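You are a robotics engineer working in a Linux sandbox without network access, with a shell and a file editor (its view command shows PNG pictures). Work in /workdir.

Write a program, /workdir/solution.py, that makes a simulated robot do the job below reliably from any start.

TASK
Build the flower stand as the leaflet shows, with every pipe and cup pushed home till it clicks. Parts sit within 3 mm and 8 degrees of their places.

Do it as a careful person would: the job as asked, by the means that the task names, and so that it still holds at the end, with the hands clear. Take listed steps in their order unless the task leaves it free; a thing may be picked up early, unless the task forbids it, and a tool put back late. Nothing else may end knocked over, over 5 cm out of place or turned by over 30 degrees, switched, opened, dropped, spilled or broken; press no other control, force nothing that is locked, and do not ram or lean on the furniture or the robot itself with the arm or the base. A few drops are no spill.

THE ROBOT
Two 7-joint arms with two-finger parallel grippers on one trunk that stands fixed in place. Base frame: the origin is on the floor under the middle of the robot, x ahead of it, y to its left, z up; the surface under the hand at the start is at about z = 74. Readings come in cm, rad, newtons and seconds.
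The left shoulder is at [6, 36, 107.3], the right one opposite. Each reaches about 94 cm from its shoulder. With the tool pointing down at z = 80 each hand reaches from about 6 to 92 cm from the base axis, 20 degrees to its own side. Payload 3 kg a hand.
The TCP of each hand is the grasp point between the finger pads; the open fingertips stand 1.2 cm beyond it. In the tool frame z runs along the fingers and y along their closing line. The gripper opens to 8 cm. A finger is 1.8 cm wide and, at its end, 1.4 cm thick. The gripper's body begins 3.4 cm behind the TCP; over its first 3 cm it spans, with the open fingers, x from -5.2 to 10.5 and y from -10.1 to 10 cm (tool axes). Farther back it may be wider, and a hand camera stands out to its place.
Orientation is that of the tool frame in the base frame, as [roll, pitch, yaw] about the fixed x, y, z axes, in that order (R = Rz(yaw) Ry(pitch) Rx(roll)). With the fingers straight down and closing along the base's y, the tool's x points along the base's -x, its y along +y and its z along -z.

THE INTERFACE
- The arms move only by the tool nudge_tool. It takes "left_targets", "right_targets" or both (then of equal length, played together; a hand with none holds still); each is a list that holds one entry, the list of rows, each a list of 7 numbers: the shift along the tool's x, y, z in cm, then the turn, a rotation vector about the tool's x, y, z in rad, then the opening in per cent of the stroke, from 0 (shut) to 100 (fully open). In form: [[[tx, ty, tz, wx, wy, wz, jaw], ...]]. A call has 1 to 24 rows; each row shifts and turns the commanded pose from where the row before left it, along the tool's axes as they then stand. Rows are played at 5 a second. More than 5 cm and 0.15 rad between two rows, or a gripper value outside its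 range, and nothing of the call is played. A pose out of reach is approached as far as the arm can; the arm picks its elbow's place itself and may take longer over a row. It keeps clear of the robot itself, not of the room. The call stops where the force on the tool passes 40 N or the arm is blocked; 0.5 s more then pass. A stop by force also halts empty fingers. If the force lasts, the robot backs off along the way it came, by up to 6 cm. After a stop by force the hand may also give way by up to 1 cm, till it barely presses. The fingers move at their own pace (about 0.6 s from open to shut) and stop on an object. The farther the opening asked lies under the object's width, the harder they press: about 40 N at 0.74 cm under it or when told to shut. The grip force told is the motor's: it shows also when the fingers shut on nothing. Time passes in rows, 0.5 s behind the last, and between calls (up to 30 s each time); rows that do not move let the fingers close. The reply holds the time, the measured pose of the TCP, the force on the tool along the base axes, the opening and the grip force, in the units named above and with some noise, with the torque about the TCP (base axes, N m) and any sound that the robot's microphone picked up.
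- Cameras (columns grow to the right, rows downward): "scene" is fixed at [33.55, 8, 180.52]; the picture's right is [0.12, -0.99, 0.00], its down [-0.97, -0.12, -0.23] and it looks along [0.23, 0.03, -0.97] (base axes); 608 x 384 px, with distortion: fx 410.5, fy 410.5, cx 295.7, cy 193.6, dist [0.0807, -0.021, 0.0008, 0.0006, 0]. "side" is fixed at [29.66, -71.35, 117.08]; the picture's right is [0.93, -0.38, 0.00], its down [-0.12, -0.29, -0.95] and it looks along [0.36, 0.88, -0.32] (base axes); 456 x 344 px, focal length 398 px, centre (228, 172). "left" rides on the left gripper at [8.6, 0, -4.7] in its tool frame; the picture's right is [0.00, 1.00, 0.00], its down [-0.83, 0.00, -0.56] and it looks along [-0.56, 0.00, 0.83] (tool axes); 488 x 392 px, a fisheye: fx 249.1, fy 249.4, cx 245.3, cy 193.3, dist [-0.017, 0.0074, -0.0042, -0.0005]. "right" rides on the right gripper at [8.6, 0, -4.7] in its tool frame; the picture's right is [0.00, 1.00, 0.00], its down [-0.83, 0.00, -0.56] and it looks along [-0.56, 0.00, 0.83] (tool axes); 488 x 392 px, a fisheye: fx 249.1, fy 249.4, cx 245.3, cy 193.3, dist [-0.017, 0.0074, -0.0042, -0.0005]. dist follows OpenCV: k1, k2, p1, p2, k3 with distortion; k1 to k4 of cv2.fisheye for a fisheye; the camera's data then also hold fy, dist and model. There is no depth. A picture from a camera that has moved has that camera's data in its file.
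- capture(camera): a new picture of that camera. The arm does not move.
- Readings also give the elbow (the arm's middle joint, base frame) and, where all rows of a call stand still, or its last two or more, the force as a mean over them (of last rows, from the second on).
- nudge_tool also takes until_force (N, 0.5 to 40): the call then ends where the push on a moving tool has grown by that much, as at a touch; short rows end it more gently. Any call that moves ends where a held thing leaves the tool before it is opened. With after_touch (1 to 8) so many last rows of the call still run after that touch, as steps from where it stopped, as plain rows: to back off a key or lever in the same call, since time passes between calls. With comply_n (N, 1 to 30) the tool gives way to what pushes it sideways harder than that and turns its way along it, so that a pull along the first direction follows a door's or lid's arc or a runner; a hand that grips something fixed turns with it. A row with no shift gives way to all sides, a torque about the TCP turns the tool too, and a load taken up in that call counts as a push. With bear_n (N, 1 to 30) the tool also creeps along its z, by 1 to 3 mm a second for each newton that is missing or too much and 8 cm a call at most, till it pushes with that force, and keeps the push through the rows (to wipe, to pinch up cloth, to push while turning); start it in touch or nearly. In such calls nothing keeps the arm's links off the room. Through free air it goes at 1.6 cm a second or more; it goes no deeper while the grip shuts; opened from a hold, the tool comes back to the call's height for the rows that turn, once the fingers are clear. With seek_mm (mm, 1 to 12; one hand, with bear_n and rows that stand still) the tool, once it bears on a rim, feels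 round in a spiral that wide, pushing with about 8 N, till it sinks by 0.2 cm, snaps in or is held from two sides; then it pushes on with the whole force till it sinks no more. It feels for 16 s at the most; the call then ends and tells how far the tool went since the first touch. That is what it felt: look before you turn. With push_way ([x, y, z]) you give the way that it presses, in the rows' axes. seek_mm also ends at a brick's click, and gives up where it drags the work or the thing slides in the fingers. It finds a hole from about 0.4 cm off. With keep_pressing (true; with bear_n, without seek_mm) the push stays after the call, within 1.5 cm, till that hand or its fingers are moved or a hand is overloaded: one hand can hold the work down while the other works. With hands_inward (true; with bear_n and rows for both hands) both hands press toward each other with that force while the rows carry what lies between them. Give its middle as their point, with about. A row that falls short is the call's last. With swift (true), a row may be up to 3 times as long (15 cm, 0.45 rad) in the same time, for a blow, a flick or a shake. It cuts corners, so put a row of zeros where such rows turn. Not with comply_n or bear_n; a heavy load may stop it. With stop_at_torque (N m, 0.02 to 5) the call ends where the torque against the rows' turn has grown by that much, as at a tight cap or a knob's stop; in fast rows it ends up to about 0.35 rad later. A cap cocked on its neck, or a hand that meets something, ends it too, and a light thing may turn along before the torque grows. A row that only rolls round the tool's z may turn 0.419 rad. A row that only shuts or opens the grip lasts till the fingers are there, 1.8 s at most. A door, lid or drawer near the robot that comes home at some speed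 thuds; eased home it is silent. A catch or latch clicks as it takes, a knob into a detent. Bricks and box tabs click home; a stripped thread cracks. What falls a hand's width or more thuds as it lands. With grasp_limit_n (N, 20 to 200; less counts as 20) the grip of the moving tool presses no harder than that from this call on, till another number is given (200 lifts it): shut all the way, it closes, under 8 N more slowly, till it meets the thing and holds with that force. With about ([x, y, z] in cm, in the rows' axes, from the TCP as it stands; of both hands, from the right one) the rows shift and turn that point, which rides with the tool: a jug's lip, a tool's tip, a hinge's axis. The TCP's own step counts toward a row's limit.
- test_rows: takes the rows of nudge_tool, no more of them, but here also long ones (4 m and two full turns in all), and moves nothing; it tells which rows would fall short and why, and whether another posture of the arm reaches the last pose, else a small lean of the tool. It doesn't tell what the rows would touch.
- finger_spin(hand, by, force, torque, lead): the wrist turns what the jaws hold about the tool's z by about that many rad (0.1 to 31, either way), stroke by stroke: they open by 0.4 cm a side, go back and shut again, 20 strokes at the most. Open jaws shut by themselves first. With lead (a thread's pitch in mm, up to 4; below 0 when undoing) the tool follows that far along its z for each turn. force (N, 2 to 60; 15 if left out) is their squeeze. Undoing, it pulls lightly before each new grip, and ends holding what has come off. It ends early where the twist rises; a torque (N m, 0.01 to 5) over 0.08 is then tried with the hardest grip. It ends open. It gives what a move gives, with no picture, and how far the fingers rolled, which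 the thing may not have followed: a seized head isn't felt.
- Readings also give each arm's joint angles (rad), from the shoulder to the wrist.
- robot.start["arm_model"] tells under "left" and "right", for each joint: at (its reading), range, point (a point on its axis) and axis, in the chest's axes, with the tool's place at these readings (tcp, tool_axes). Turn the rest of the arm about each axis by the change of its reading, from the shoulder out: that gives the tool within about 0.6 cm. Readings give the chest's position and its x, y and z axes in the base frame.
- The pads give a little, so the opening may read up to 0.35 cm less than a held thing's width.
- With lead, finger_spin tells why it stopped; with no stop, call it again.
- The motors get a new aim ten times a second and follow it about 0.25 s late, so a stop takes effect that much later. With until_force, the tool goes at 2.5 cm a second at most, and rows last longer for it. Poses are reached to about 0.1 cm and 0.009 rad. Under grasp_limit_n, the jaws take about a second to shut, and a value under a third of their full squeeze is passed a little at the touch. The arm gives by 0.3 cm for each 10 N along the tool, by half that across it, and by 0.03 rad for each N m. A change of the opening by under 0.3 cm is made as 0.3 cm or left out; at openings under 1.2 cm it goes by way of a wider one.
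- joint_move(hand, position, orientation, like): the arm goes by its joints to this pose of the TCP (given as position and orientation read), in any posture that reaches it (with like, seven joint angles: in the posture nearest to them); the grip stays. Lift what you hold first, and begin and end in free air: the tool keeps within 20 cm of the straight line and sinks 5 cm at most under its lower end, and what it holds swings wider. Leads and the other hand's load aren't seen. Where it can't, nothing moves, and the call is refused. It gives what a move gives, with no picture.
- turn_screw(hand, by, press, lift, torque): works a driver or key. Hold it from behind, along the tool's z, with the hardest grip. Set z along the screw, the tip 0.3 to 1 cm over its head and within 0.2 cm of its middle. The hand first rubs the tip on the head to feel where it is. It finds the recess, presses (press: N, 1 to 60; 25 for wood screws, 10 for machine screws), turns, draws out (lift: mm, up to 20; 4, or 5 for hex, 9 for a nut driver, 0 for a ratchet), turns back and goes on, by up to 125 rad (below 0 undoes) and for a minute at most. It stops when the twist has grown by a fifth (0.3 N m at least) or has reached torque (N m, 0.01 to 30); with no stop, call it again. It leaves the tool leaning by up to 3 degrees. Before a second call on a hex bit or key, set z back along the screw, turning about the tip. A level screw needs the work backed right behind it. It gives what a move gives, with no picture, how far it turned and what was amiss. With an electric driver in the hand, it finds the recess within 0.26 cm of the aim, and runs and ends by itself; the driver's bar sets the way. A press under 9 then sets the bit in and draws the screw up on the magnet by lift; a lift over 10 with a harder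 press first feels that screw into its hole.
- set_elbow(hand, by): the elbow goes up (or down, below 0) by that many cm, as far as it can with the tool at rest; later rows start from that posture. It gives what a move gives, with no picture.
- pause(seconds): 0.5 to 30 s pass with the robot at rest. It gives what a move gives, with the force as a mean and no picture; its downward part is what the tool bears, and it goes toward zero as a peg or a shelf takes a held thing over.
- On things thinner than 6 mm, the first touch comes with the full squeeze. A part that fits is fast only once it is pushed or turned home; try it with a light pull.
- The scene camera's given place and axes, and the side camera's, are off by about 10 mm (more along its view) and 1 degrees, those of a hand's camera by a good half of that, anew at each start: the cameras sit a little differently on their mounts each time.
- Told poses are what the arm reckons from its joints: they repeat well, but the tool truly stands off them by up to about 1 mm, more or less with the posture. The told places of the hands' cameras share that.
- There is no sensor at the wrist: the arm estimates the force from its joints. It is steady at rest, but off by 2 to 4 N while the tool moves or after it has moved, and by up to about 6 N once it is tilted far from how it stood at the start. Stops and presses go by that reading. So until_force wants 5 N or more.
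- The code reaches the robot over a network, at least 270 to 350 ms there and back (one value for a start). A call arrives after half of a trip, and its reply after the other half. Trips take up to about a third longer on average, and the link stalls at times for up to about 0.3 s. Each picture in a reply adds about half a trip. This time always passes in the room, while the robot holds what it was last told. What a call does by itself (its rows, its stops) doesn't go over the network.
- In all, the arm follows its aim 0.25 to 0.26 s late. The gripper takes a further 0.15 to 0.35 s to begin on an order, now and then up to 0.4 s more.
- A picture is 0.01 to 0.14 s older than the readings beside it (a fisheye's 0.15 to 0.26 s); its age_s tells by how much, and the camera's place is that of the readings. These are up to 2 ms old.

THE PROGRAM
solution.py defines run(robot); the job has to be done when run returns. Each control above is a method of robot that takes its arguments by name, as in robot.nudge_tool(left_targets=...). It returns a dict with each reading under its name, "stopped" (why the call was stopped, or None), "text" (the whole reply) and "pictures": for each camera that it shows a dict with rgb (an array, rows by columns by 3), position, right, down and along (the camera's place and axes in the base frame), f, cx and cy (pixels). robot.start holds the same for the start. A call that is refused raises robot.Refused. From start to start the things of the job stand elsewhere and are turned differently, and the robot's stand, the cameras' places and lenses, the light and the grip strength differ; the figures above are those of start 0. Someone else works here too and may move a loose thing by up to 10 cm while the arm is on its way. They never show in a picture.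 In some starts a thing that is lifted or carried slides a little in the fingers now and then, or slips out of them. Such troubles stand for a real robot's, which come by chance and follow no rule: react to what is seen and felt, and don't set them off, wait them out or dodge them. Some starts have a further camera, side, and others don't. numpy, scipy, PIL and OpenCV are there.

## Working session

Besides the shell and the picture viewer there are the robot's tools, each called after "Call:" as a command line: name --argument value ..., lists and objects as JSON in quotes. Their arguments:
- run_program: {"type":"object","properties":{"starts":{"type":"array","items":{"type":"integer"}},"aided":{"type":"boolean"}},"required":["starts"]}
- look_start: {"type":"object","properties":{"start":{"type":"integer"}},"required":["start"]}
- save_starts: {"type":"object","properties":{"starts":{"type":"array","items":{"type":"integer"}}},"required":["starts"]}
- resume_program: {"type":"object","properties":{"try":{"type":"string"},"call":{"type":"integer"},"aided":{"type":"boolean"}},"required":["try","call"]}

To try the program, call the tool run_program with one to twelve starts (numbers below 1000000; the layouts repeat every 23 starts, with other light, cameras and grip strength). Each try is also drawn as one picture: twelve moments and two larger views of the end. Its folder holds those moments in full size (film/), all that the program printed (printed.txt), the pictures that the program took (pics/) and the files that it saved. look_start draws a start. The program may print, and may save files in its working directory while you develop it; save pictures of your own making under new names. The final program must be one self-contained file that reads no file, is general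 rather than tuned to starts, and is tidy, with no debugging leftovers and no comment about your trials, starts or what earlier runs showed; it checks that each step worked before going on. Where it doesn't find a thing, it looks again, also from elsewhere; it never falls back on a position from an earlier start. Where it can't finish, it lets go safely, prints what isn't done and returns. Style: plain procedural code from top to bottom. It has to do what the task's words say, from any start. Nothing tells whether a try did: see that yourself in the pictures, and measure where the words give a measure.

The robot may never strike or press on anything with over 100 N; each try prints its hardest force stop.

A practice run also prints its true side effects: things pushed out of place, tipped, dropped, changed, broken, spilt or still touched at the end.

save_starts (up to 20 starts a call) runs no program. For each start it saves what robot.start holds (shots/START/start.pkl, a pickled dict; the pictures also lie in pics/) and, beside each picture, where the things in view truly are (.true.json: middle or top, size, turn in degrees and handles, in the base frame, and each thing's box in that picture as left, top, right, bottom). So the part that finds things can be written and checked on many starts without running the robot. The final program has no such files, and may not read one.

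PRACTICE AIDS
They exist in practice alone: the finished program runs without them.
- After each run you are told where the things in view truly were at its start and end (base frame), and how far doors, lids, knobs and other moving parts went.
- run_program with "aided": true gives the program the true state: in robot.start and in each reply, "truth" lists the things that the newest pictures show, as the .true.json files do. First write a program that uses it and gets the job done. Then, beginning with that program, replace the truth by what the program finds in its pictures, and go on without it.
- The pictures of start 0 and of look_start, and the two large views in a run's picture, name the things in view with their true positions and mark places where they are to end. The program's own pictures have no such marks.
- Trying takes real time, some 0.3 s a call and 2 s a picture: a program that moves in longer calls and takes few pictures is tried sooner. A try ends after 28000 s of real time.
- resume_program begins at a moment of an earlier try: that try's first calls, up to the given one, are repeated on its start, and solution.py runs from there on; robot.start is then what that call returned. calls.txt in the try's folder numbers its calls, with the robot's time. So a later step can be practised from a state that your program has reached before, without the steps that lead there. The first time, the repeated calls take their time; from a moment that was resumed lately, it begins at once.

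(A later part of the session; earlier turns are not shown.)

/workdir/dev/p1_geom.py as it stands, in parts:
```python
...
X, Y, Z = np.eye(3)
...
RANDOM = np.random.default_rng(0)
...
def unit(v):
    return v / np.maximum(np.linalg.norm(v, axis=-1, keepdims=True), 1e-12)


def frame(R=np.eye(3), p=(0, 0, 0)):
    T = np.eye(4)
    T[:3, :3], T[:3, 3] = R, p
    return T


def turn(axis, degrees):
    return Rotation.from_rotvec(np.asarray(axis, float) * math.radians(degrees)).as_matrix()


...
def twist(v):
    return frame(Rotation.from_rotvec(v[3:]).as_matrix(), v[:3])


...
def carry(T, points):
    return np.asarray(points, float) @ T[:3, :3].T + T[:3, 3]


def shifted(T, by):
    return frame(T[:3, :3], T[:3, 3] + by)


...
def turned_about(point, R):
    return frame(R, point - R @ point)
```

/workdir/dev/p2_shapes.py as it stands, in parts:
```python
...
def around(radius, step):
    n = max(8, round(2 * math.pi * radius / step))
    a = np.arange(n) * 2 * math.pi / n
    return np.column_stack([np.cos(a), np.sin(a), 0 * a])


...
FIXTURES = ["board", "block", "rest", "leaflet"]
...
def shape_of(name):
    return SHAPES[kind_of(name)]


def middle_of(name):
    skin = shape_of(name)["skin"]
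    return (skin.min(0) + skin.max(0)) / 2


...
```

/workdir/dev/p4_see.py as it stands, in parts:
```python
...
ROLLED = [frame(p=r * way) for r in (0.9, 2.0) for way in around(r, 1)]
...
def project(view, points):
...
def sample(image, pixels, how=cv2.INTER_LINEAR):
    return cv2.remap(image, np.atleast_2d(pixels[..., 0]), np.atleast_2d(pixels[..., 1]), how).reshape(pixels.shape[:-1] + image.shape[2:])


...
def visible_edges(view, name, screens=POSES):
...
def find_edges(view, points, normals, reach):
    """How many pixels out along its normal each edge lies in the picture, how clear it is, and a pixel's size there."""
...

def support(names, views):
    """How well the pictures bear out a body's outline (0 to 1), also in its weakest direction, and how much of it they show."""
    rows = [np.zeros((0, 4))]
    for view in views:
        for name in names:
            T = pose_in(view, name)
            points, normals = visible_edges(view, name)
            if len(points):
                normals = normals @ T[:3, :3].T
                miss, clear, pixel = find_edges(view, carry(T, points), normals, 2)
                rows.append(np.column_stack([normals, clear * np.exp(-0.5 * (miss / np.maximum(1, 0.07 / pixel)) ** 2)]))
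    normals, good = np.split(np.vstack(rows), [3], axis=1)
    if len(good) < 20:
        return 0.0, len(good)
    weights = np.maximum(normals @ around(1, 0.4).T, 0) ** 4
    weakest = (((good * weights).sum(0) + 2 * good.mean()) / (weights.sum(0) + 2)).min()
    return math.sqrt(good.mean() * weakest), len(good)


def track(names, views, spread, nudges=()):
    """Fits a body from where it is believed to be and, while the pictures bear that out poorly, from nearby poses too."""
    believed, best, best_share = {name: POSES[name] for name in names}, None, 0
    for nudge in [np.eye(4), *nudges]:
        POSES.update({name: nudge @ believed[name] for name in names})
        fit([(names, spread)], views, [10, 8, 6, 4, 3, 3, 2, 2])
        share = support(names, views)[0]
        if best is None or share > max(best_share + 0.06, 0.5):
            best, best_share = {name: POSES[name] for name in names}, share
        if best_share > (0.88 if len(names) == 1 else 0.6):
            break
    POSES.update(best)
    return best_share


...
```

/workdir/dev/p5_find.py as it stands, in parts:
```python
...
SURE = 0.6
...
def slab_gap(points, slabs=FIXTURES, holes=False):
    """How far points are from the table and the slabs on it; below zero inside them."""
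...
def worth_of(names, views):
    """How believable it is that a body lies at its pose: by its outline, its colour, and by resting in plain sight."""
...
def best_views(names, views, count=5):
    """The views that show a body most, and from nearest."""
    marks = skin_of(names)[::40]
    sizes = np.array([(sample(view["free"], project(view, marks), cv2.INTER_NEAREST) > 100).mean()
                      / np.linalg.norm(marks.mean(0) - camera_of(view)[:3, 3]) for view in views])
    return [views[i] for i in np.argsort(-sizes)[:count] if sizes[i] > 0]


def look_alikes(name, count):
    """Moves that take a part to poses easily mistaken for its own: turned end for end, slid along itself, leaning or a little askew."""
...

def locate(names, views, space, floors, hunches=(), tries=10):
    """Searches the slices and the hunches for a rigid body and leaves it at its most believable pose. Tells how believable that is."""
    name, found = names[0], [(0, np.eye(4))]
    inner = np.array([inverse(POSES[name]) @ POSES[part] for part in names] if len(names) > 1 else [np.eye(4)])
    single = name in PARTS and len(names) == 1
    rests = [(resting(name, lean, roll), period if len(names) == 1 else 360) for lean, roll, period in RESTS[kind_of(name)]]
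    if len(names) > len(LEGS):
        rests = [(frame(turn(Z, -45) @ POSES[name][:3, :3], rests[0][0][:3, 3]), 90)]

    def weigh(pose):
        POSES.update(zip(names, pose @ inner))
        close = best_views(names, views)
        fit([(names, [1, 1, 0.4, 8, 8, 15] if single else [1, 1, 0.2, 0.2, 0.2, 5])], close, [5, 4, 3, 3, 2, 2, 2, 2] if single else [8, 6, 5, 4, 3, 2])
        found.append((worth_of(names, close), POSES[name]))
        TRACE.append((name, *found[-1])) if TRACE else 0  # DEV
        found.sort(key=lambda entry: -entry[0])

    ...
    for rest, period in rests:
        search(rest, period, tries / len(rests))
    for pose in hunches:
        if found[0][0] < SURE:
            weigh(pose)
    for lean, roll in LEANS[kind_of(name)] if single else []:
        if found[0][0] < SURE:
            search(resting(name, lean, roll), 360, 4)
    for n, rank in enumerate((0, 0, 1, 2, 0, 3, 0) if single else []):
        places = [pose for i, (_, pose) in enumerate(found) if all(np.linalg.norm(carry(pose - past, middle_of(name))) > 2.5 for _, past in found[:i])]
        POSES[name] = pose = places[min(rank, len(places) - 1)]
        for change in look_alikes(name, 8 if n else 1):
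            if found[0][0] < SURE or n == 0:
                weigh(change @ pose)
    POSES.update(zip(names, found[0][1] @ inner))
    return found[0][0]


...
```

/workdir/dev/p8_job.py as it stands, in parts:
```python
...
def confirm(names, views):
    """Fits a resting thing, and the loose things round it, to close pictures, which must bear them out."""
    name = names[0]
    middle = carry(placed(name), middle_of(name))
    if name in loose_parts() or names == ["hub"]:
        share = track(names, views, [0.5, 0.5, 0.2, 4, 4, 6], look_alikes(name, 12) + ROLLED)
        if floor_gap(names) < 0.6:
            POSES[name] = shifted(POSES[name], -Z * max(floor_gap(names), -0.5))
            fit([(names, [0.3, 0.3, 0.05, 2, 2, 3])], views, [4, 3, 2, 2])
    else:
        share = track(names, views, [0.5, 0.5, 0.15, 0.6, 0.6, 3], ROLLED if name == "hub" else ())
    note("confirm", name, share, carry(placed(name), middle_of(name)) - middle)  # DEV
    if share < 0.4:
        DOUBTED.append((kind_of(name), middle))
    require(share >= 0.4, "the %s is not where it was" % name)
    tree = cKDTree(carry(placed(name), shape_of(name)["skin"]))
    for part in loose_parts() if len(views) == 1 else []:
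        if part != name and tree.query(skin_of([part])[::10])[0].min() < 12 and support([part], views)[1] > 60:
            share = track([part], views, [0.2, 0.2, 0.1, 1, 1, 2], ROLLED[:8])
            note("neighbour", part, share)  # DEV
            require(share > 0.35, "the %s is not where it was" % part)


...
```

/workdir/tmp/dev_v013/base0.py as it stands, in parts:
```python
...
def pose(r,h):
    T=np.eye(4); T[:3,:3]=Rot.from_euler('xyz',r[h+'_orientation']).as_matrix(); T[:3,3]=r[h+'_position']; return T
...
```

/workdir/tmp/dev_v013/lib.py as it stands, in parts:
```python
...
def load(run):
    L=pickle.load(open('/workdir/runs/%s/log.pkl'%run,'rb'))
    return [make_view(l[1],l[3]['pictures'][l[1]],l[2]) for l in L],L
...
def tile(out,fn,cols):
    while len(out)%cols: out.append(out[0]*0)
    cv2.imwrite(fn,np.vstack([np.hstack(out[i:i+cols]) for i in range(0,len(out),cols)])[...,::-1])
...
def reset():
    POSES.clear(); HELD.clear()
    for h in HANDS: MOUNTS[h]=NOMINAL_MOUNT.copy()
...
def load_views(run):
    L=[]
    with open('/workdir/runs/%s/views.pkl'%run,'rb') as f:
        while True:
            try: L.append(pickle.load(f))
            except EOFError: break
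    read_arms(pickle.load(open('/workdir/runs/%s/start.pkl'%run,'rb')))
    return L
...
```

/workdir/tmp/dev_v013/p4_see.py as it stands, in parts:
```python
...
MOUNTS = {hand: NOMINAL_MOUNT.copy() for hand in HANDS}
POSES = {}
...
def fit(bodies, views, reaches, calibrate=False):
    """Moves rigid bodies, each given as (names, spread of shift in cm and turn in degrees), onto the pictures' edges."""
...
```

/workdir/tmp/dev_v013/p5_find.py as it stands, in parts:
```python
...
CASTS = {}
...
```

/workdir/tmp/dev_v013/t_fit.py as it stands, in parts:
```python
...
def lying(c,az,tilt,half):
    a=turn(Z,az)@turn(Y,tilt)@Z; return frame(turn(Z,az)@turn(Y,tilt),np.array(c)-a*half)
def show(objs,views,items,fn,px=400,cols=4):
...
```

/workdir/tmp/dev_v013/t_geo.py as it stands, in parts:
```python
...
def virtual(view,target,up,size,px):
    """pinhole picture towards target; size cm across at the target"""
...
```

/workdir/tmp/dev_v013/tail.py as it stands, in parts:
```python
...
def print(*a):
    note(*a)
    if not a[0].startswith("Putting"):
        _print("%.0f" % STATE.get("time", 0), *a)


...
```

View /workdir/tmp/a.png

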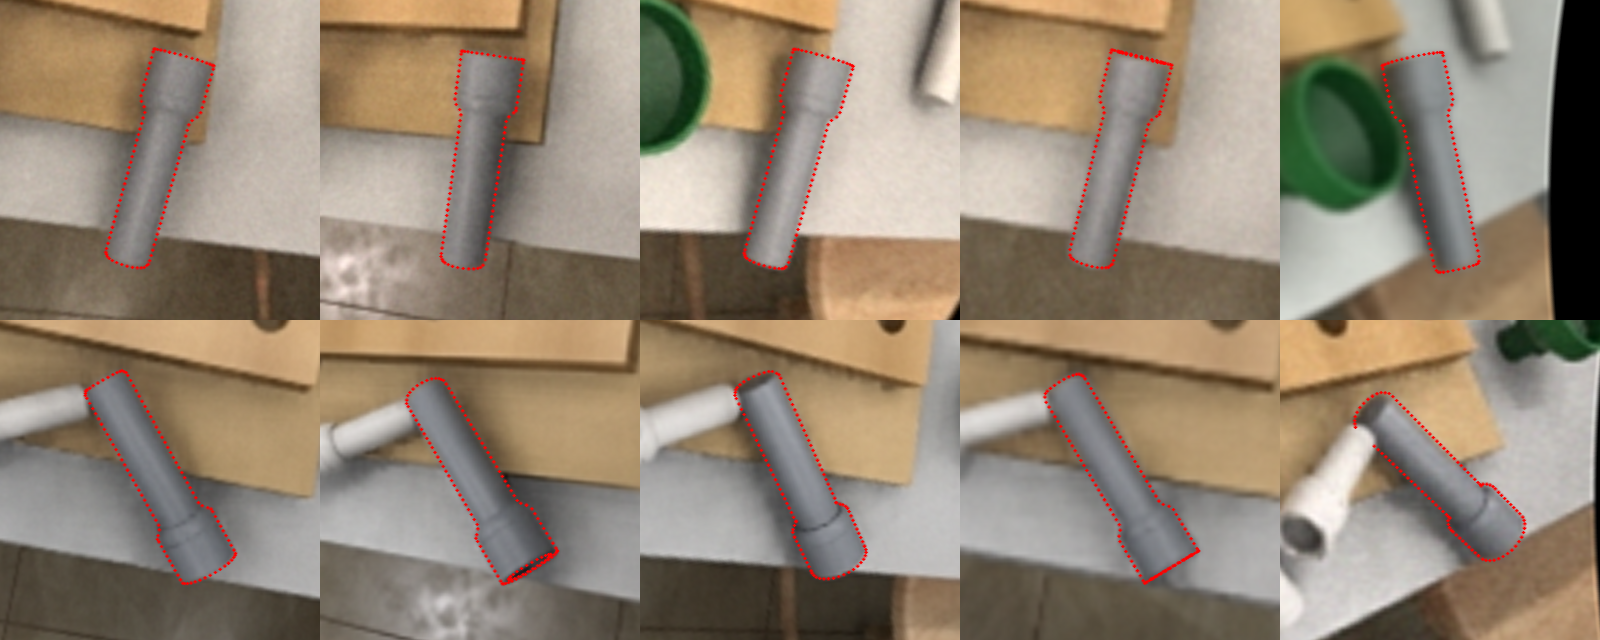

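```bash
cd /workdir; export OMP_NUM_THREADS=1 OPENBLAS_NUM_THREADS=1; cat > tmp/u2.py <<'E'
__name__='x'
exec(open('/workdir/dev/bench.py').read())
out=[]
for run,c,s,az,tl in (('012_start118',[52.4,-25.5,75.7],3,-4,78),('012_start133',[58.1,-20.7,75.8],18,215,96)):
    load_views(run)
    views,P,M,C,T=pickle.load(open('/workdir/tmp/u_%s.pkl'%run,'rb')); reset(); POSES.update(P); MOUNTS.update(M); CASTS.update(C)
    POSES['upright']=lying(c,az,tl,4.65)
    close=best_views(['upright'],views,5)
    fit([(['upright'],[1,1,.4,8,8,15])],close,[5,4,3,3,2,2,2,2])
    for n in ['upright','long riser','short riser','leg 1','wide cup','hub']:
      print(n,end=': ')
      for i,v in enumerate(best_views([n],views,5)):
        T=POSES[n]; Pp,N=visible_edges(v,n); Pp=carry(T,Pp); N=N@T[:3,:3].T
        miss,clear,px=find_edges(v,Pp,N,2)
        ok=clear>.3
        print('g%.1f c%.2f m%+.2f s%.2f |'%(v['grain'],clear.mean(),miss[ok].mean(),miss[ok].std()),end=' ')
        if n=='upright' and i<3:
            im,to=virtual(v,np.array(c),X,13,520)
            for u,u2,cl in zip(to(Pp),to(Pp+N*(miss*px)[:,None]),clear):
                cv2.line(im,tuple(np.int32(u*8)),tuple(np.int32(u2*8)),(0,0,255),1,cv2.LINE_AA,3)
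                cv2.circle(im,tuple(np.int32(u2*8)),16,(int(255*(1-cl)),int(255*cl),0),-1,cv2.LINE_AA,3)
            out.append(im)
      print()
tile(out,'/workdir/tmp/a.png',3)
E
python3 tmp/u2.py
```

```text
upright: g4.9 c0.65 m-0.00 s0.73 | g4.1 c0.68 m+0.10 s0.47 | g4.8 c0.60 m-0.21 s0.55 | g4.8 c0.75 m+0.07 s0.62 | g2.3 c0.65 m+0.40 s0.70 | 
long riser: g4.1 c0.90 m-0.26 s0.68 | g4.1 c0.76 m-0.54 s0.72 | g4.9 c0.72 m-0.30 s0.63 | g4.4 c0.85 m-0.21 s0.51 | g4.8 c0.83 m-0.74 s0.75 | 
short riser: g4.1 c0.69 m-0.26 s0.80 | g4.4 c0.71 m-0.12 s0.91 | g4.1 c0.68 m-0.67 s0.67 | g4.8 c0.58 m-0.63 s0.76 | g4.8 c0.69 m-0.66 s0.82 | 
leg 1: g2.5 c0.91 m-0.37 s0.49 | g2.0 c0.89 m-0.20 s0.52 | g2.3 c0.91 m-0.39 s0.39 | g2.3 c0.92 m-0.36 s0.38 | g2.0 c0.88 m-0.22 s0.45 | 
wide cup: g4.9 c0.86 m-0.30 s0.73 | g4.8 c0.92 m-0.22 s0.69 | g4.1 c0.84 m-0.20 s0.78 | g4.8 c0.92 m-0.27 s0.77 | g2.3 c0.80 m-0.33 s0.71 | 
hub: g3.9 c0.74 m-0.13 s0.54 | g2.0 c0.73 m-0.16 s0.75 | g4.8 c0.70 m-0.19 s0.73 | g2.3 c0.73 m-0.23 s0.62 | g4.4 c0.73 m-0.15 s0.71 | 
upright: g3.5 c0.67 m-0.00 s0.60 | g2.3 c0.77 m-0.16 s0.49 | g3.4 c0.59 m-0.15 s0.55 | g3.2 c0.66 m-0.01 s0.73 | g4.6 c0.57 m+0.06 s0.62 | 
long riser: g3.4 c0.89 m-0.32 s0.36 | g3.5 c0.82 m-0.37 s0.33 | g4.6 c0.78 m-0.21 s0.64 | g2.3 c0.68 m-0.01 s0.68 | g3.2 c0.85 m-0.79 s0.58 | 
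short riser: g3.5 c0.90 m-0.45 s0.45 | g3.4 c0.86 m-0.34 s0.51 | g2.3 c0.76 m-0.67 s0.55 | g4.6 c0.79 m-0.31 s0.58 | g3.2 c0.83 m-0.68 s0.58 | 
leg 1: g3.9 c0.89 m-0.15 s0.32 | g4.2 c0.88 m-0.29 s0.48 | g4.1 c0.91 m-0.34 s0.47 | g4.6 c0.92 m-0.32 s0.37 | g3.7 c0.88 m-0.21 s0.27 | 
wide cup: g2.3 c0.98 m-0.49 s0.72 | g3.5 c0.94 m-0.31 s0.75 | g2.0 c0.97 m+0.06 s0.24 | g3.2 c0.96 m-0.39 s0.63 | g2.6 c0.87 m+0.05 s0.75 | 
hub: g3.9 c0.75 m-0.16 s0.46 | g3.9 c0.71 m-0.08 s0.73 | g4.6 c0.73 m-0.16 s0.62 | g2.4 c0.73 m-0.05 s0.66 | g4.2 c0.73 m-0.31 s0.64 | 
```

View /workdir/tmp/a.png

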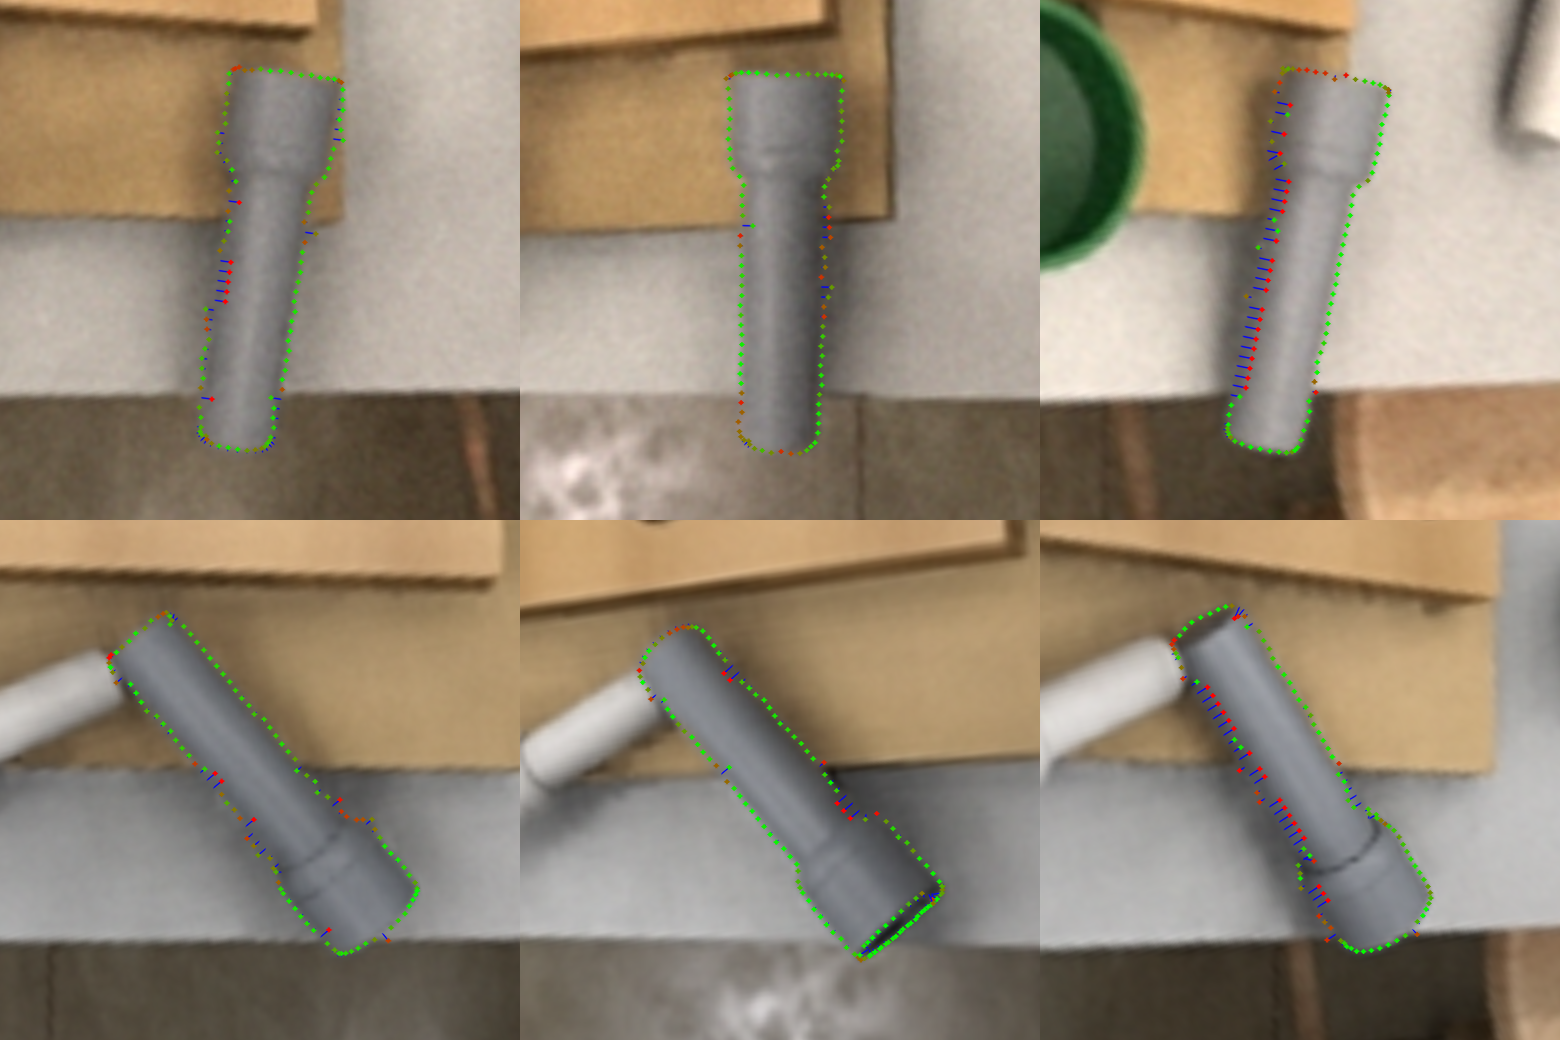

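```bash
cd /workdir; export OMP_NUM_THREADS=1 OPENBLAS_NUM_THREADS=1; cat > tmp/u3.py <<'E'
__name__='x'
exec(open('/workdir/dev/bench.py').read())
def dropped(name,pose):
    skin=shape_of(name)['skin'][::3]
    for _ in range(2): pose=shifted(pose,-Z*slab_gap(carry(pose,skin),FIXTURES[:2],True).min())
    return pose
def settled(name,pose):
    middle=carry(pose,middle_of(name)); axis=unit(np.cross(pose[:3,2],Z))
    return min((dropped(name,turned_about(middle,turn(axis,a))@pose) for a in range(-24,25,4)),key=lambda p:carry(p,middle_of(name))[2])
for run,c,s,az,tl in (('012_start118',[52.4,-25.5,75.7],3,-4,78),('012_start133',[58.1,-20.7,75.8],18,221,96)):
    load_views(run)
    views,P,M,C,T=pickle.load(open('/workdir/tmp/u_%s.pkl'%run,'rb')); reset(); POSES.update(P); MOUNTS.update(M); CASTS.update(C)
    n='upright'
    starts=[P for k,w,P in sorted(T,key=lambda t:-t[1]) if math.dist(c,carry(P,middle_of(n)))<3][:2]
    for mode in ('plain','drop','settle'):
      for reaches,sp in (([5,4,3,3,2,2,2,2],[1,1,.4,8,8,15]),([8,6,5,4,3,2,2,2],[1,1,.4,8,8,15]),([8,6,5,4,3,2,2,2],[1,1,.1,2,2,15])):
        hits=0; t=time.time(); N=0
        for P0 in starts:
            POSES[n]=P0
            for ch in look_alikes(n,16):
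                p=ch@P0
                POSES[n]=p if mode=='plain' else dropped(n,p) if mode=='drop' else settled(n,p)
                close=best_views([n],views); fit([([n],sp)],close,reaches)
                hits+=worth_of([n],close)>.35; N+=1
        print(run,mode,reaches,sp,hits,N,'%.2fs'%((time.time()-t)/N),flush=True)
E
python3 tmp/u3.py; cat tmp/mock2.txt
```

```text
012_start118 plain [5, 4, 3, 3, 2, 2, 2, 2] [1, 1, 0.4, 8, 8, 15] 0 32 0.06s
012_start118 plain [8, 6, 5, 4, 3, 2, 2, 2] [1, 1, 0.4, 8, 8, 15] 0 32 0.06s
012_start118 plain [8, 6, 5, 4, 3, 2, 2, 2] [1, 1, 0.1, 2, 2, 15] 0 32 0.06s
012_start118 drop [5, 4, 3, 3, 2, 2, 2, 2] [1, 1, 0.4, 8, 8, 15] 0 32 0.06s
012_start118 drop [8, 6, 5, 4, 3, 2, 2, 2] [1, 1, 0.4, 8, 8, 15] 0 32 0.05s
012_start118 drop [8, 6, 5, 4, 3, 2, 2, 2] [1, 1, 0.1, 2, 2, 15] 0 32 0.05s
012_start118 settle [5, 4, 3, 3, 2, 2, 2, 2] [1, 1, 0.4, 8, 8, 15] 0 32 0.06s
012_start118 settle [8, 6, 5, 4, 3, 2, 2, 2] [1, 1, 0.4, 8, 8, 15] 0 32 0.06s
012_start118 settle [8, 6, 5, 4, 3, 2, 2, 2] [1, 1, 0.1, 2, 2, 15] 0 32 0.06s
012_start133 plain [5, 4, 3, 3, 2, 2, 2, 2] [1, 1, 0.4, 8, 8, 15] 0 32 0.05s
012_start133 plain [8, 6, 5, 4, 3, 2, 2, 2] [1, 1, 0.4, 8, 8, 15] 3 32 0.05s
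012_start133 plain [8, 6, 5, 4, 3, 2, 2, 2] [1, 1, 0.1, 2, 2, 15] 0 32 0.06s
012_start133 drop [5, 4, 3, 3, 2, 2, 2, 2] [1, 1, 0.4, 8, 8, 15] 1 32 0.05s
012_start133 drop [8, 6, 5, 4, 3, 2, 2, 2] [1, 1, 0.4, 8, 8, 15] 3 32 0.06s
012_start133 drop [8, 6, 5, 4, 3, 2, 2, 2] [1, 1, 0.1, 2, 2, 15] 0 32 0.06s
012_start133 settle [5, 4, 3, 3, 2, 2, 2, 2] [1, 1, 0.4, 8, 8, 15] 2 32 0.06s
012_start133 settle [8, 6, 5, 4, 3, 2, 2, 2] [1, 1, 0.4, 8, 8, 15] 5 32 0.06s
012_start133 settle [8, 6, 5, 4, 3, 2, 2, 2] [1, 1, 0.1, 2, 2, 15] 6 32 0.06s
0 cpu 64 robot 707 calls 237 site [-0. -0.] 90 | wi:0.9 > na:1.4 > up.4.2 > lo.3.0 > ri.3.6 > hu.0.3 > hu:1.0 le.0.7 up:1.9 ri.1.6 fo:0.6 fo.0.5 lo.1.0 sh:0.7 wi.0.4 na:0.7
1 cpu 52 robot 634 calls 215 site [4. 0.] 90 | up:3.5 > ri.3.4 > hu.0.3 > hu:1.0 le.0.7 up:1.6 ri.1.6 fo:0.3 fo.0.5 lo:2.6 > lo:0.9 sh:1.2 wi:0.4 na:1.1
2 cpu 48 robot 706 calls 236 site [-4.  5.] 60 | lo.4.4 > up.3.5 > fo:6.1 > hu.0.4 > hu:1.0 le.0.8 up.1.5 ri.2.3 fo:3.5 fo.0.5 lo.1.9 sh.5.1 wi:0.4 na:4.5 > na.2.0
3 cpu 45 robot 627 calls 213 site [ 0. -0.] 90 | na.2.2 > ri.3.4 > hu.0.3 > hu:1.0 le.0.7 up.0.7 ri.1.6 fo:1.8 fo.0.5 lo:0.8 sh:3.8 wi.0.4 na.0.5
```

```bash
cd /workdir; export OMP_NUM_THREADS=1 OPENBLAS_NUM_THREADS=1; cat > tmp/u3.py <<'E'
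__name__='x'
exec(open('/workdir/dev/bench.py').read())
def look_alikes(name, views, count, N=1500, gap=1.5, rounds=1):
    start, middle, found = POSES[name], carry(POSES[name], middle_of(name)), []
    for half_turn in (np.eye(4), turned_about(middle, turn(start[:3, 2] if name == "fork" else Z, 180))):
        pose = POSES[name] = half_turn @ start
        turns = Rotation.from_rotvec(RANDOM.normal(0, 1, (N, 3)) * [0.13, 0.13, 0.2]).as_matrix()
        shifts = RANDOM.normal(0, 1, (N, 3)) * [0.7, 0.7, 0.4] + RANDOM.normal(0, 0.8, (N, 1)) * pose[:3, 2] * [1, 1, 0]
        edges=[]
        for view in views:
            points, normals = (column[::3] for column in visible_edges(view, name))
            edges.append((carry(pose, points) - middle, normals @ pose[:3, :3].T))
        for r in range(rounds):
            if r:
                top=np.argsort(-score)[:N//30].repeat(30)
                turns=Rotation.from_rotvec(RANDOM.normal(0,.04,(N,3))).as_matrix()@turns[top]; shifts=shifts[top]+RANDOM.normal(0,.2,(N,3))+RANDOM.normal(0, 0.3, (N, 1)) * pose[:3, 2] * [1, 1, 0]
            good=[]
            for view,(points,normals) in zip(views,edges):
                if len(points)==0: continue
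                points = points @ turns.transpose(0, 2, 1) + middle + shifts[:, None]
                pixels = project(view, points)
                way = gap * unit(project(view, points + 0.1 * normals @ turns.transpose(0, 2, 1)) - pixels)
                across, along = (((sample(view["image"], pixels + step) - sample(view["image"], pixels - step)) ** 2).sum(2) / view["grain"] ** 2
                                 for step in (way, way[..., ::-1] * np.float32([1, -1])))
                good.append(across / (across + 20 + 4 * along))
            good=np.hstack(good); normals=np.vstack([n for _,n in edges])
            weights = np.maximum(normals @ around(1, 0.4).T, 0) ** 4
            score = good.mean(1) * ((good @ weights + 2 * good.mean(1, keepdims=True)) / (weights.sum(0) + 2)).min(1)
        found += [(score[i], shifted(turned_about(middle, turns[i]), shifts[i]) @ half_turn) for i in np.argsort(-score)[:count//2]]
    POSES[name]=start
    return [m for s,m in sorted(found,key=lambda e:-e[0])]
for run,c,s,az,tl in (('012_start118',[52.4,-25.5,75.7],3,-4,78),('012_start133',[58.1,-20.7,75.8],18,221,96)):
    load_views(run)
    views,P,M,C,T=pickle.load(open('/workdir/tmp/u_%s.pkl'%run,'rb')); reset(); POSES.update(P); MOUNTS.update(M); CASTS.update(C)
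    n='upright'
    starts=[P for k,w,P in sorted(T,key=lambda t:-t[1]) if math.dist(c,carry(P,middle_of(n)))<3][:6]
    for kw in (dict(),dict(gap=2.),dict(rounds=2,N=900),dict(rounds=3,N=600)):
        hits=[]; t=time.time(); N=0
        for P0 in starts:
            POSES[n]=P0; h=0
            for ch in look_alikes(n,best_views([n],views),6,**kw):
                POSES[n]=ch@P0
                close=best_views([n],views); fit([([n],[1,1,.4,8,8,15])],close,[5,4,3,3,2,2,2,2][2:])
                h+=worth_of([n],close)>.35
            hits.append(int(h))
        print(run,kw,hits,'%.2fs'%((time.time()-t)/len(starts)),flush=True)
E
python3 tmp/u3.py; cat tmp/mock2.txt | tail -n +5
```

```text
012_start118 {} [0, 0, 0, 0, 0, 1] 0.47s
012_start118 {'gap': 2.0} [2, 0, 0, 0, 0, 0] 0.43s
012_start118 {'rounds': 2, 'N': 900} [3, 1, 2, 1, 3, 2] 0.44s
012_start118 {'rounds': 3, 'N': 600} [3, 0, 0, 0, 2, 2] 0.51s
012_start133 {} [1, 1, 2, 2, 3, 3] 0.53s
012_start133 {'gap': 2.0} [2, 1, 1, 0, 3, 3] 0.56s
012_start133 {'rounds': 2, 'N': 900} [3, 3, 3, 2, 3, 3] 0.60s
012_start133 {'rounds': 3, 'N': 600} [3, 3, 3, 3, 3, 3] 0.59s
4 cpu 65 robot 679 calls 230 site [-0.  0.] 90 | wi:1.1 > na.1.8 > fo.3.7 > ri:3.7 > hu.0.3 > hu:1.0 le.1.0 up:3.1 ri:1.6 fo.1.3 fo.0.5 lo:1.0 sh:2.2 wi:0.3 na:0.6
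```

```bash
cd /workdir; export OMP_NUM_THREADS=1 OPENBLAS_NUM_THREADS=1; python3 - <<'E'
import re
p='/workdir/dev/p5_find.py'; s=open(p).read()
a=s.index('def look_alikes'); b=s.index('def locate')
s=s[:a]+'''def edge_match(name, views, twists):
    """A quick measure of how well a part's outline falls on the pictures' edges, for each of many twists about its middle."""
    pose, middle, turns = POSES[name], carry(POSES[name], middle_of(name)), Rotation.from_rotvec(-twists[:, 3:]).as_matrix()
    good, ways = [np.zeros((len(twists), 1))], [Z[None]]
    for view in views:
        points, normals = (column[::3] for column in visible_edges(view, name))
        if len(points):
            ways.append(normals @ pose[:3, :3].T)
            points = (carry(pose, points) - middle) @ turns + middle + twists[:, None, :3]
            pixels = project(view, points)
            out = 1.5 * unit(project(view, points + 0.1 * ways[-1] @ turns) - pixels)
            across, along = (((sample(view["image"], pixels + step) - sample(view["image"], pixels - step)) ** 2).sum(2)
                             for step in (out, out[..., ::-1] * np.float32([1, -1])))
            good.append(across / (across + 4 * along + 20 * view["grain"] ** 2))
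    return all_round(np.hstack(good), np.vstack(ways))


def look_alikes(name, views, count):
    """Of many moves that slide a part, tip it or turn it end for end, those that suit the pictures best."""
    start, middle, moves = POSES[name], carry(POSES[name], middle_of(name)), []
    for half_turn in (np.eye(4), turned_about(middle, turn(start[:3, 2] if name == "fork" else Z, 180))):
        POSES[name], best = half_turn @ start, np.zeros((40, 6))
        for scale in (1, 0.3):
            twists = best.repeat(30, 0) + scale * RANDOM.normal(0, [0.7, 0.7, 0.4, 0.13, 0.13, 0.2], (1200, 6))
            twists[:, :2] += scale * RANDOM.normal(0, 0.8, (1200, 1)) * start[:2, 2]
            best = twists[np.argsort(-edge_match(name, views, twists))[:40]]
        moves += [frame(p=middle) @ twist(change) @ frame(p=-middle) @ half_turn for change in best[:count // 2]]
    POSES[name] = start
    return moves


'''+s[b:]
old=s[s.index('    for n, rank in enumerate((0, 0, 1, 2, 0, 3, 0)'):s.index('    POSES.update(zip(names, found[0][1] @ inner))')]
s=s.replace(old,'''    for n, rank in enumerate((0, 1, 2, 3, 4, 0) if single else []):
        places = [pose for i, (_, pose) in enumerate(found) if all(np.linalg.norm(carry(pose - past, middle_of(name))) > 2.5 for _, past in found[:i])]
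        POSES[name] = pose = places[min(rank, len(places) - 1)]
        for change in look_alikes(name, best_views(names, views), 6) if found[0][0] < SURE or n == 0 else []:
            weigh(change @ pose)
''')
open(p,'w').write(s)
p='/workdir/dev/p4_see.py'; s=open(p).read()
s=s.replace('''def support(names, views):
    """How well the pictures bear out a body's outline (0 to 1), also in its weakest direction, and how much of it they show."""''','''def all_round(good, normals):
    """Blends the mean goodness of an outline's points with that of the points that face its weakest direction."""
    weights, mean = np.maximum(normals @ around(1, 0.4).T, 0) ** 4, good.mean(-1, keepdims=True)
    return np.sqrt(mean * (good @ weights + 2 * mean) / (weights.sum(0) + 2)).min(-1)


def support(names, views):
    """How well the pictures bear out a body's outline (0 to 1), and how much of it they show."""''')
old=s[s.index('    normals, good = np.split(np.vstack(rows), [3], axis=1)'):s.index('def track')]
s=s.replace(old,'''    rows = np.vstack(rows)
    return float(all_round(rows[:, 3], rows[:, :3])) if len(rows) >= 20 else 0.0, len(rows)


''')
open(p,'w').write(s)
p='/workdir/dev/p8_job.py'; s=open(p).read()
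s=s.replace('look_alikes(name, 12) + ROLLED','look_alikes(name, views, 6) + ROLLED')
open(p,'w').write(s)
E
python3 dev/bench.py 011 012 013; cat tmp/mock2.txt | tail -n +6
```

```text
011_start0 0 42s false 0.34 wide cup | fork:0.1cm/0deg(0.48)
011_start2 2 40s false 0.32 long riser | 
011_start7 7 55s false 0.28 fork | 
012_start116 1 81s false 0.30 wide cup | 
012_start118 3 88s false 0.31 short riser | upright:0.1cm/1deg(0.39) short riser:0.0cm/2deg(0.44)
012_start120 5 49s false 0.27 long riser | 
012_start124 9 72s false 0.37 long riser | long riser:0.2cm/0deg(0.38)
012_start126 11 100s false 0.34 long riser | fork:0.2cm/1deg(0.50)
Still running in the background as job /tmp/bash_jobs.1000/adb61ef95af2 (pid 5776).
```

```bash
cat /tmp/bash_jobs.1000/adb61ef95af2/stdout | tail -n +9; cat /workdir/tmp/mock2.txt | tail -n +6
```

```text
012_start131 16 89s false 0.35 long riser | fork:0.2cm/0deg(0.46)
012_start133 18 79s false 0.31 long riser | upright:0.0cm/1deg(0.40)
012_start137 22 74s false 0.37 long riser | 
013_start119 4 56s false 0.26 fork | upright:0.1cm/1deg(0.49) short riser:0.2cm/0deg(0.48)
013_start127 12 52s false 0.31 upright | long riser:0.1cm/0deg(0.50)
013_start135 20 53s false 0.27 short riser | 
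013_start136 21 61s false 0.30 fork | 
5 cpu 47 robot 655 calls 218 site [2. 2.] 90 | up.2.5 > fo:2.9 > sh:2.6 > hu:0.3 > hu:1.0 le.1.0 up.0.9 ri.2.0 fo:1.5 fo.0.5 lo:1.2 sh:1.5 wi:0.4 na.1.8
6 cpu 43 robot 632 calls 214 site [4. 5.] 60 | wi.1.1 > hu:0.3 > hu:1.0 le.0.8 up.0.6 ri.1.5 fo:2.5 fo.0.5 lo:5.0 > lo:0.8 sh:2.4 wi.0.4 na:1.5
7 cpu 47 robot 625 calls 211 site [2. 2.] 90 | up:2.1 > ri:3.3 > hu.0.3 > hu:1.0 le.1.0 up:1.0 ri:1.5 fo:1.5 fo.0.5 lo:2.3 sh:1.7 wi:0.4 na.1.3
8 cpu 73 robot 657 calls 223 site [2. 1.] 90 | wi.1.0 > fo.3.9 > ri.3.4 > hu:0.3 > hu:1.0 le.0.7 up:2.1 ri.1.5 fo.1.5 fo.0.5 lo:1.7 sh.1.5 wi:0.3 na:0.7
9 cpu 76 robot 651 calls 219 site [-2.  4.] 60 | ri:3.0 > hu.0.3 > hu:1.0 le.1.7 up:1.0 ri.1.6 fo:0.3 fo:0.5 lo:2.5 na:3.0 > [Pushing the short riser into the open.] shove [-0.  1.  0.] 1.8 3.9 sh.1.6 wi:0.4 na:1.1
10 cpu 73 robot 661 calls 224 site [2. 3.] 90 | wi.0.9 > up:2.7 > ri.3.7 > hu:0.3 > hu:1.0 le.0.9 up:1.2 ri.1.6 fo:1.1 fo.0.5 lo:1.7 sh:1.2 wi.0.3 na:0.9
11 cpu 55 robot 692 calls 232 site [-4.  3.] 90 | up:3.8 > lo:4.1 > sh:2.3 > hu.0.3 > hu:1.0 le.0.6 up:2.6 ri.4.1 fo:6.3 > fo:3.5 fo.0.5 lo:0.8 sh:0.9 wi:0.6 na:2.6
12 cpu 84 robot 646 calls 222 site [4. 1.] 90 | na:2.2 > up.2.9 > ri.3.9 > hu:0.4 > hu:1.0 le.1.6 up:1.2 ri.1.6 fo:0.3 fo:0.5 lo:0.9 sh:1.5 wi.0.4 na.0.5
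13 cpu 92 robot 703 calls 233 site [-4.  1.] 90 | wi:1.0 > up.3.3 > lo:3.9 > hu.0.3 > hu:1.0 le.0.8 up.0.8 ri.1.6 fo:5.7 > fo.1.6 fo.0.5 lo:2.1 sh:2.5 wi:0.3 na.1.6
14 cpu 65 robot 580 calls 197 site [4. 4.] 60 | ri.3.4 > hu:0.3 > hu:1.0 le.1.1 up:0.8 ri.1.6 fo:0.4 fo.0.5 lo.1.8 sh.1.3 wi:0.5 na:0.8
15 cpu 57 robot 665 calls 223 site [-4.  5.] 60 | na:1.2 > up.3.0 > ri:3.8 > hu.0.3 > hu:1.0 le.0.8 up.0.8 ri:1.6 fo:0.3 fo.0.5 lo:1.0 sh.2.2 wi:1.3 na:0.5
16 cpu 71 robot 592 calls 202 site [4. 2.] 90 | ri:3.0 > hu:0.3 > hu:1.0 le.0.8 up:0.9 ri:1.6 fo:0.3 fo.0.5 lo.2.3 [Pushing the short riser into the open.] shove [-0.  1.  0.] 1.8 3.8 sh:1.4 wi.0.4 na:0.6
17 cpu 67 robot 675 calls 226 site [-0.  1.] 90 | na:1.7 > sh.3.1 > ri.4.4 > hu.0.3 > hu:1.0 le.0.7 up:1.4 ri.1.6 fo:6.7 > fo:3.3 fo:0.5 lo:4.4 sh.1.1 wi:0.4 na:0.5
18 cpu 43 robot 618 calls 209 site [-4.  1.] 90 | na:1.8 > ri.5.2 > hu:0.3 > hu:1.1 le.0.6 up:2.3 ri.1.6 fo:5.0 fo.0.5 lo:1.9 sh:0.9 wi:0.4 na:1.7
19 cpu 56 robot 589 calls 200 site [-0.  1.] 90 | ri:3.5 > hu.0.3 > hu:1.0 le.0.8 up:0.8 ri.1.6 fo:0.3 fo:0.5 lo:1.2 sh:3.6 wi.0.4 na.1.5
20 cpu 59 robot 635 calls 213 site [2. 1.] 90 | wi:1.4 > up:2.4 > hu.0.3 > hu:1.0 le.0.9 up:1.0 ri.1.3 fo:0.3 fo:0.5 lo.1.6 sh.2.2 wi:0.4 na:1.2
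5 cpu 47 robot 655 calls 218 site [2. 2.] 90 | up.2.5 > fo:2.9 > sh:2.6 > hu:0.3 > hu:1.0 le.1.0 up.0.9 ri.2.0 fo:1.5 fo.0.5 lo:1.2 sh:1.5 wi:0.4 na.1.8
6 cpu 43 robot 632 calls 214 site [4. 5.] 60 | wi.1.1 > hu:0.3 > hu:1.0 le.0.8 up.0.6 ri.1.5 fo:2.5 fo.0.5 lo:5.0 > lo:0.8 sh:2.4 wi.0.4 na:1.5
7 cpu 47 robot 625 calls 211 site [2. 2.] 90 | up:2.1 > ri:3.3 > hu.0.3 > hu:1.0 le.1.0 up:1.0 ri:1.5 fo:1.5 fo.0.5 lo:2.3 sh:1.7 wi:0.4 na.1.3
8 cpu 73 robot 657 calls 223 site [2. 1.] 90 | wi.1.0 > fo.3.9 > ri.3.4 > hu:0.3 > hu:1.0 le.0.7 up:2.1 ri.1.5 fo.1.5 fo.0.5 lo:1.7 sh.1.5 wi:0.3 na:0.7
9 cpu 76 robot 651 calls 219 site [-2.  4.] 60 | ri:3.0 > hu.0.3 > hu:1.0 le.1.7 up:1.0 ri.1.6 fo:0.3 fo:0.5 lo:2.5 na:3.0 > [Pushing the short riser into the open.] shove [-0.  1.  0.] 1.8 3.9 sh.1.6 wi:0.4 na:1.1
10 cpu 73 robot 661 calls 224 site [2. 3.] 90 | wi.0.9 > up:2.7 > ri.3.7 > hu:0.3 > hu:1.0 le.0.9 up:1.2 ri.1.6 fo:1.1 fo.0.5 lo:1.7 sh:1.2 wi.0.3 na:0.9
11 cpu 55 robot 692 calls 232 site [-4.  3.] 90 | up:3.8 > lo:4.1 > sh:2.3 > hu.0.3 > hu:1.0 le.0.6 up:2.6 ri.4.1 fo:6.3 > fo:3.5 fo.0.5 lo:0.8 sh:0.9 wi:0.6 na:2.6
12 cpu 84 robot 646 calls 222 site [4. 1.] 90 | na:2.2 > up.2.9 > ri.3.9 > hu:0.4 > hu:1.0 le.1.6 up:1.2 ri.1.6 fo:0.3 fo:0.5 lo:0.9 sh:1.5 wi.0.4 na.0.5
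13 cpu 92 robot 703 calls 233 site [-4.  1.] 90 | wi:1.0 > up.3.3 > lo:3.9 > hu.0.3 > hu:1.0 le.0.8 up.0.8 ri.1.6 fo:5.7 > fo.1.6 fo.0.5 lo:2.1 sh:2.5 wi:0.3 na.1.6
14 cpu 65 robot 580 calls 197 site [4. 4.] 60 | ri.3.4 > hu:0.3 > hu:1.0 le.1.1 up:0.8 ri.1.6 fo:0.4 fo.0.5 lo.1.8 sh.1.3 wi:0.5 na:0.8
15 cpu 57 robot 665 calls 223 site [-4.  5.] 60 | na:1.2 > up.3.0 > ri:3.8 > hu.0.3 > hu:1.0 le.0.8 up.0.8 ri:1.6 fo:0.3 fo.0.5 lo:1.0 sh.2.2 wi:1.3 na:0.5
16 cpu 71 robot 592 calls 202 site [4. 2.] 90 | ri:3.0 > hu:0.3 > hu:1.0 le.0.8 up:0.9 ri:1.6 fo:0.3 fo.0.5 lo.2.3 [Pushing the short riser into the open.] shove [-0.  1.  0.] 1.8 3.8 sh:1.4 wi.0.4 na:0.6
17 cpu 67 robot 675 calls 226 site [-0.  1.] 90 | na:1.7 > sh.3.1 > ri.4.4 > hu.0.3 > hu:1.0 le.0.7 up:1.4 ri.1.6 fo:6.7 > fo:3.3 fo:0.5 lo:4.4 sh.1.1 wi:0.4 na:0.5
18 cpu 43 robot 618 calls 209 site [-4.  1.] 90 | na:1.8 > ri.5.2 > hu:0.3 > hu:1.1 le.0.6 up:2.3 ri.1.6 fo:5.0 fo.0.5 lo:1.9 sh:0.9 wi:0.4 na:1.7
19 cpu 56 robot 589 calls 200 site [-0.  1.] 90 | ri:3.5 > hu.0.3 > hu:1.0 le.0.8 up:0.8 ri.1.6 fo:0.3 fo:0.5 lo:1.2 sh:3.6 wi.0.4 na.1.5
20 cpu 59 robot 635 calls 213 site [2. 1.] 90 | wi:1.4 > up:2.4 > hu.0.3 > hu:1.0 le.0.9 up:1.0 ri.1.3 fo:0.3 fo:0.5 lo.1.6 sh.2.2 wi:0.4 na:1.2
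```

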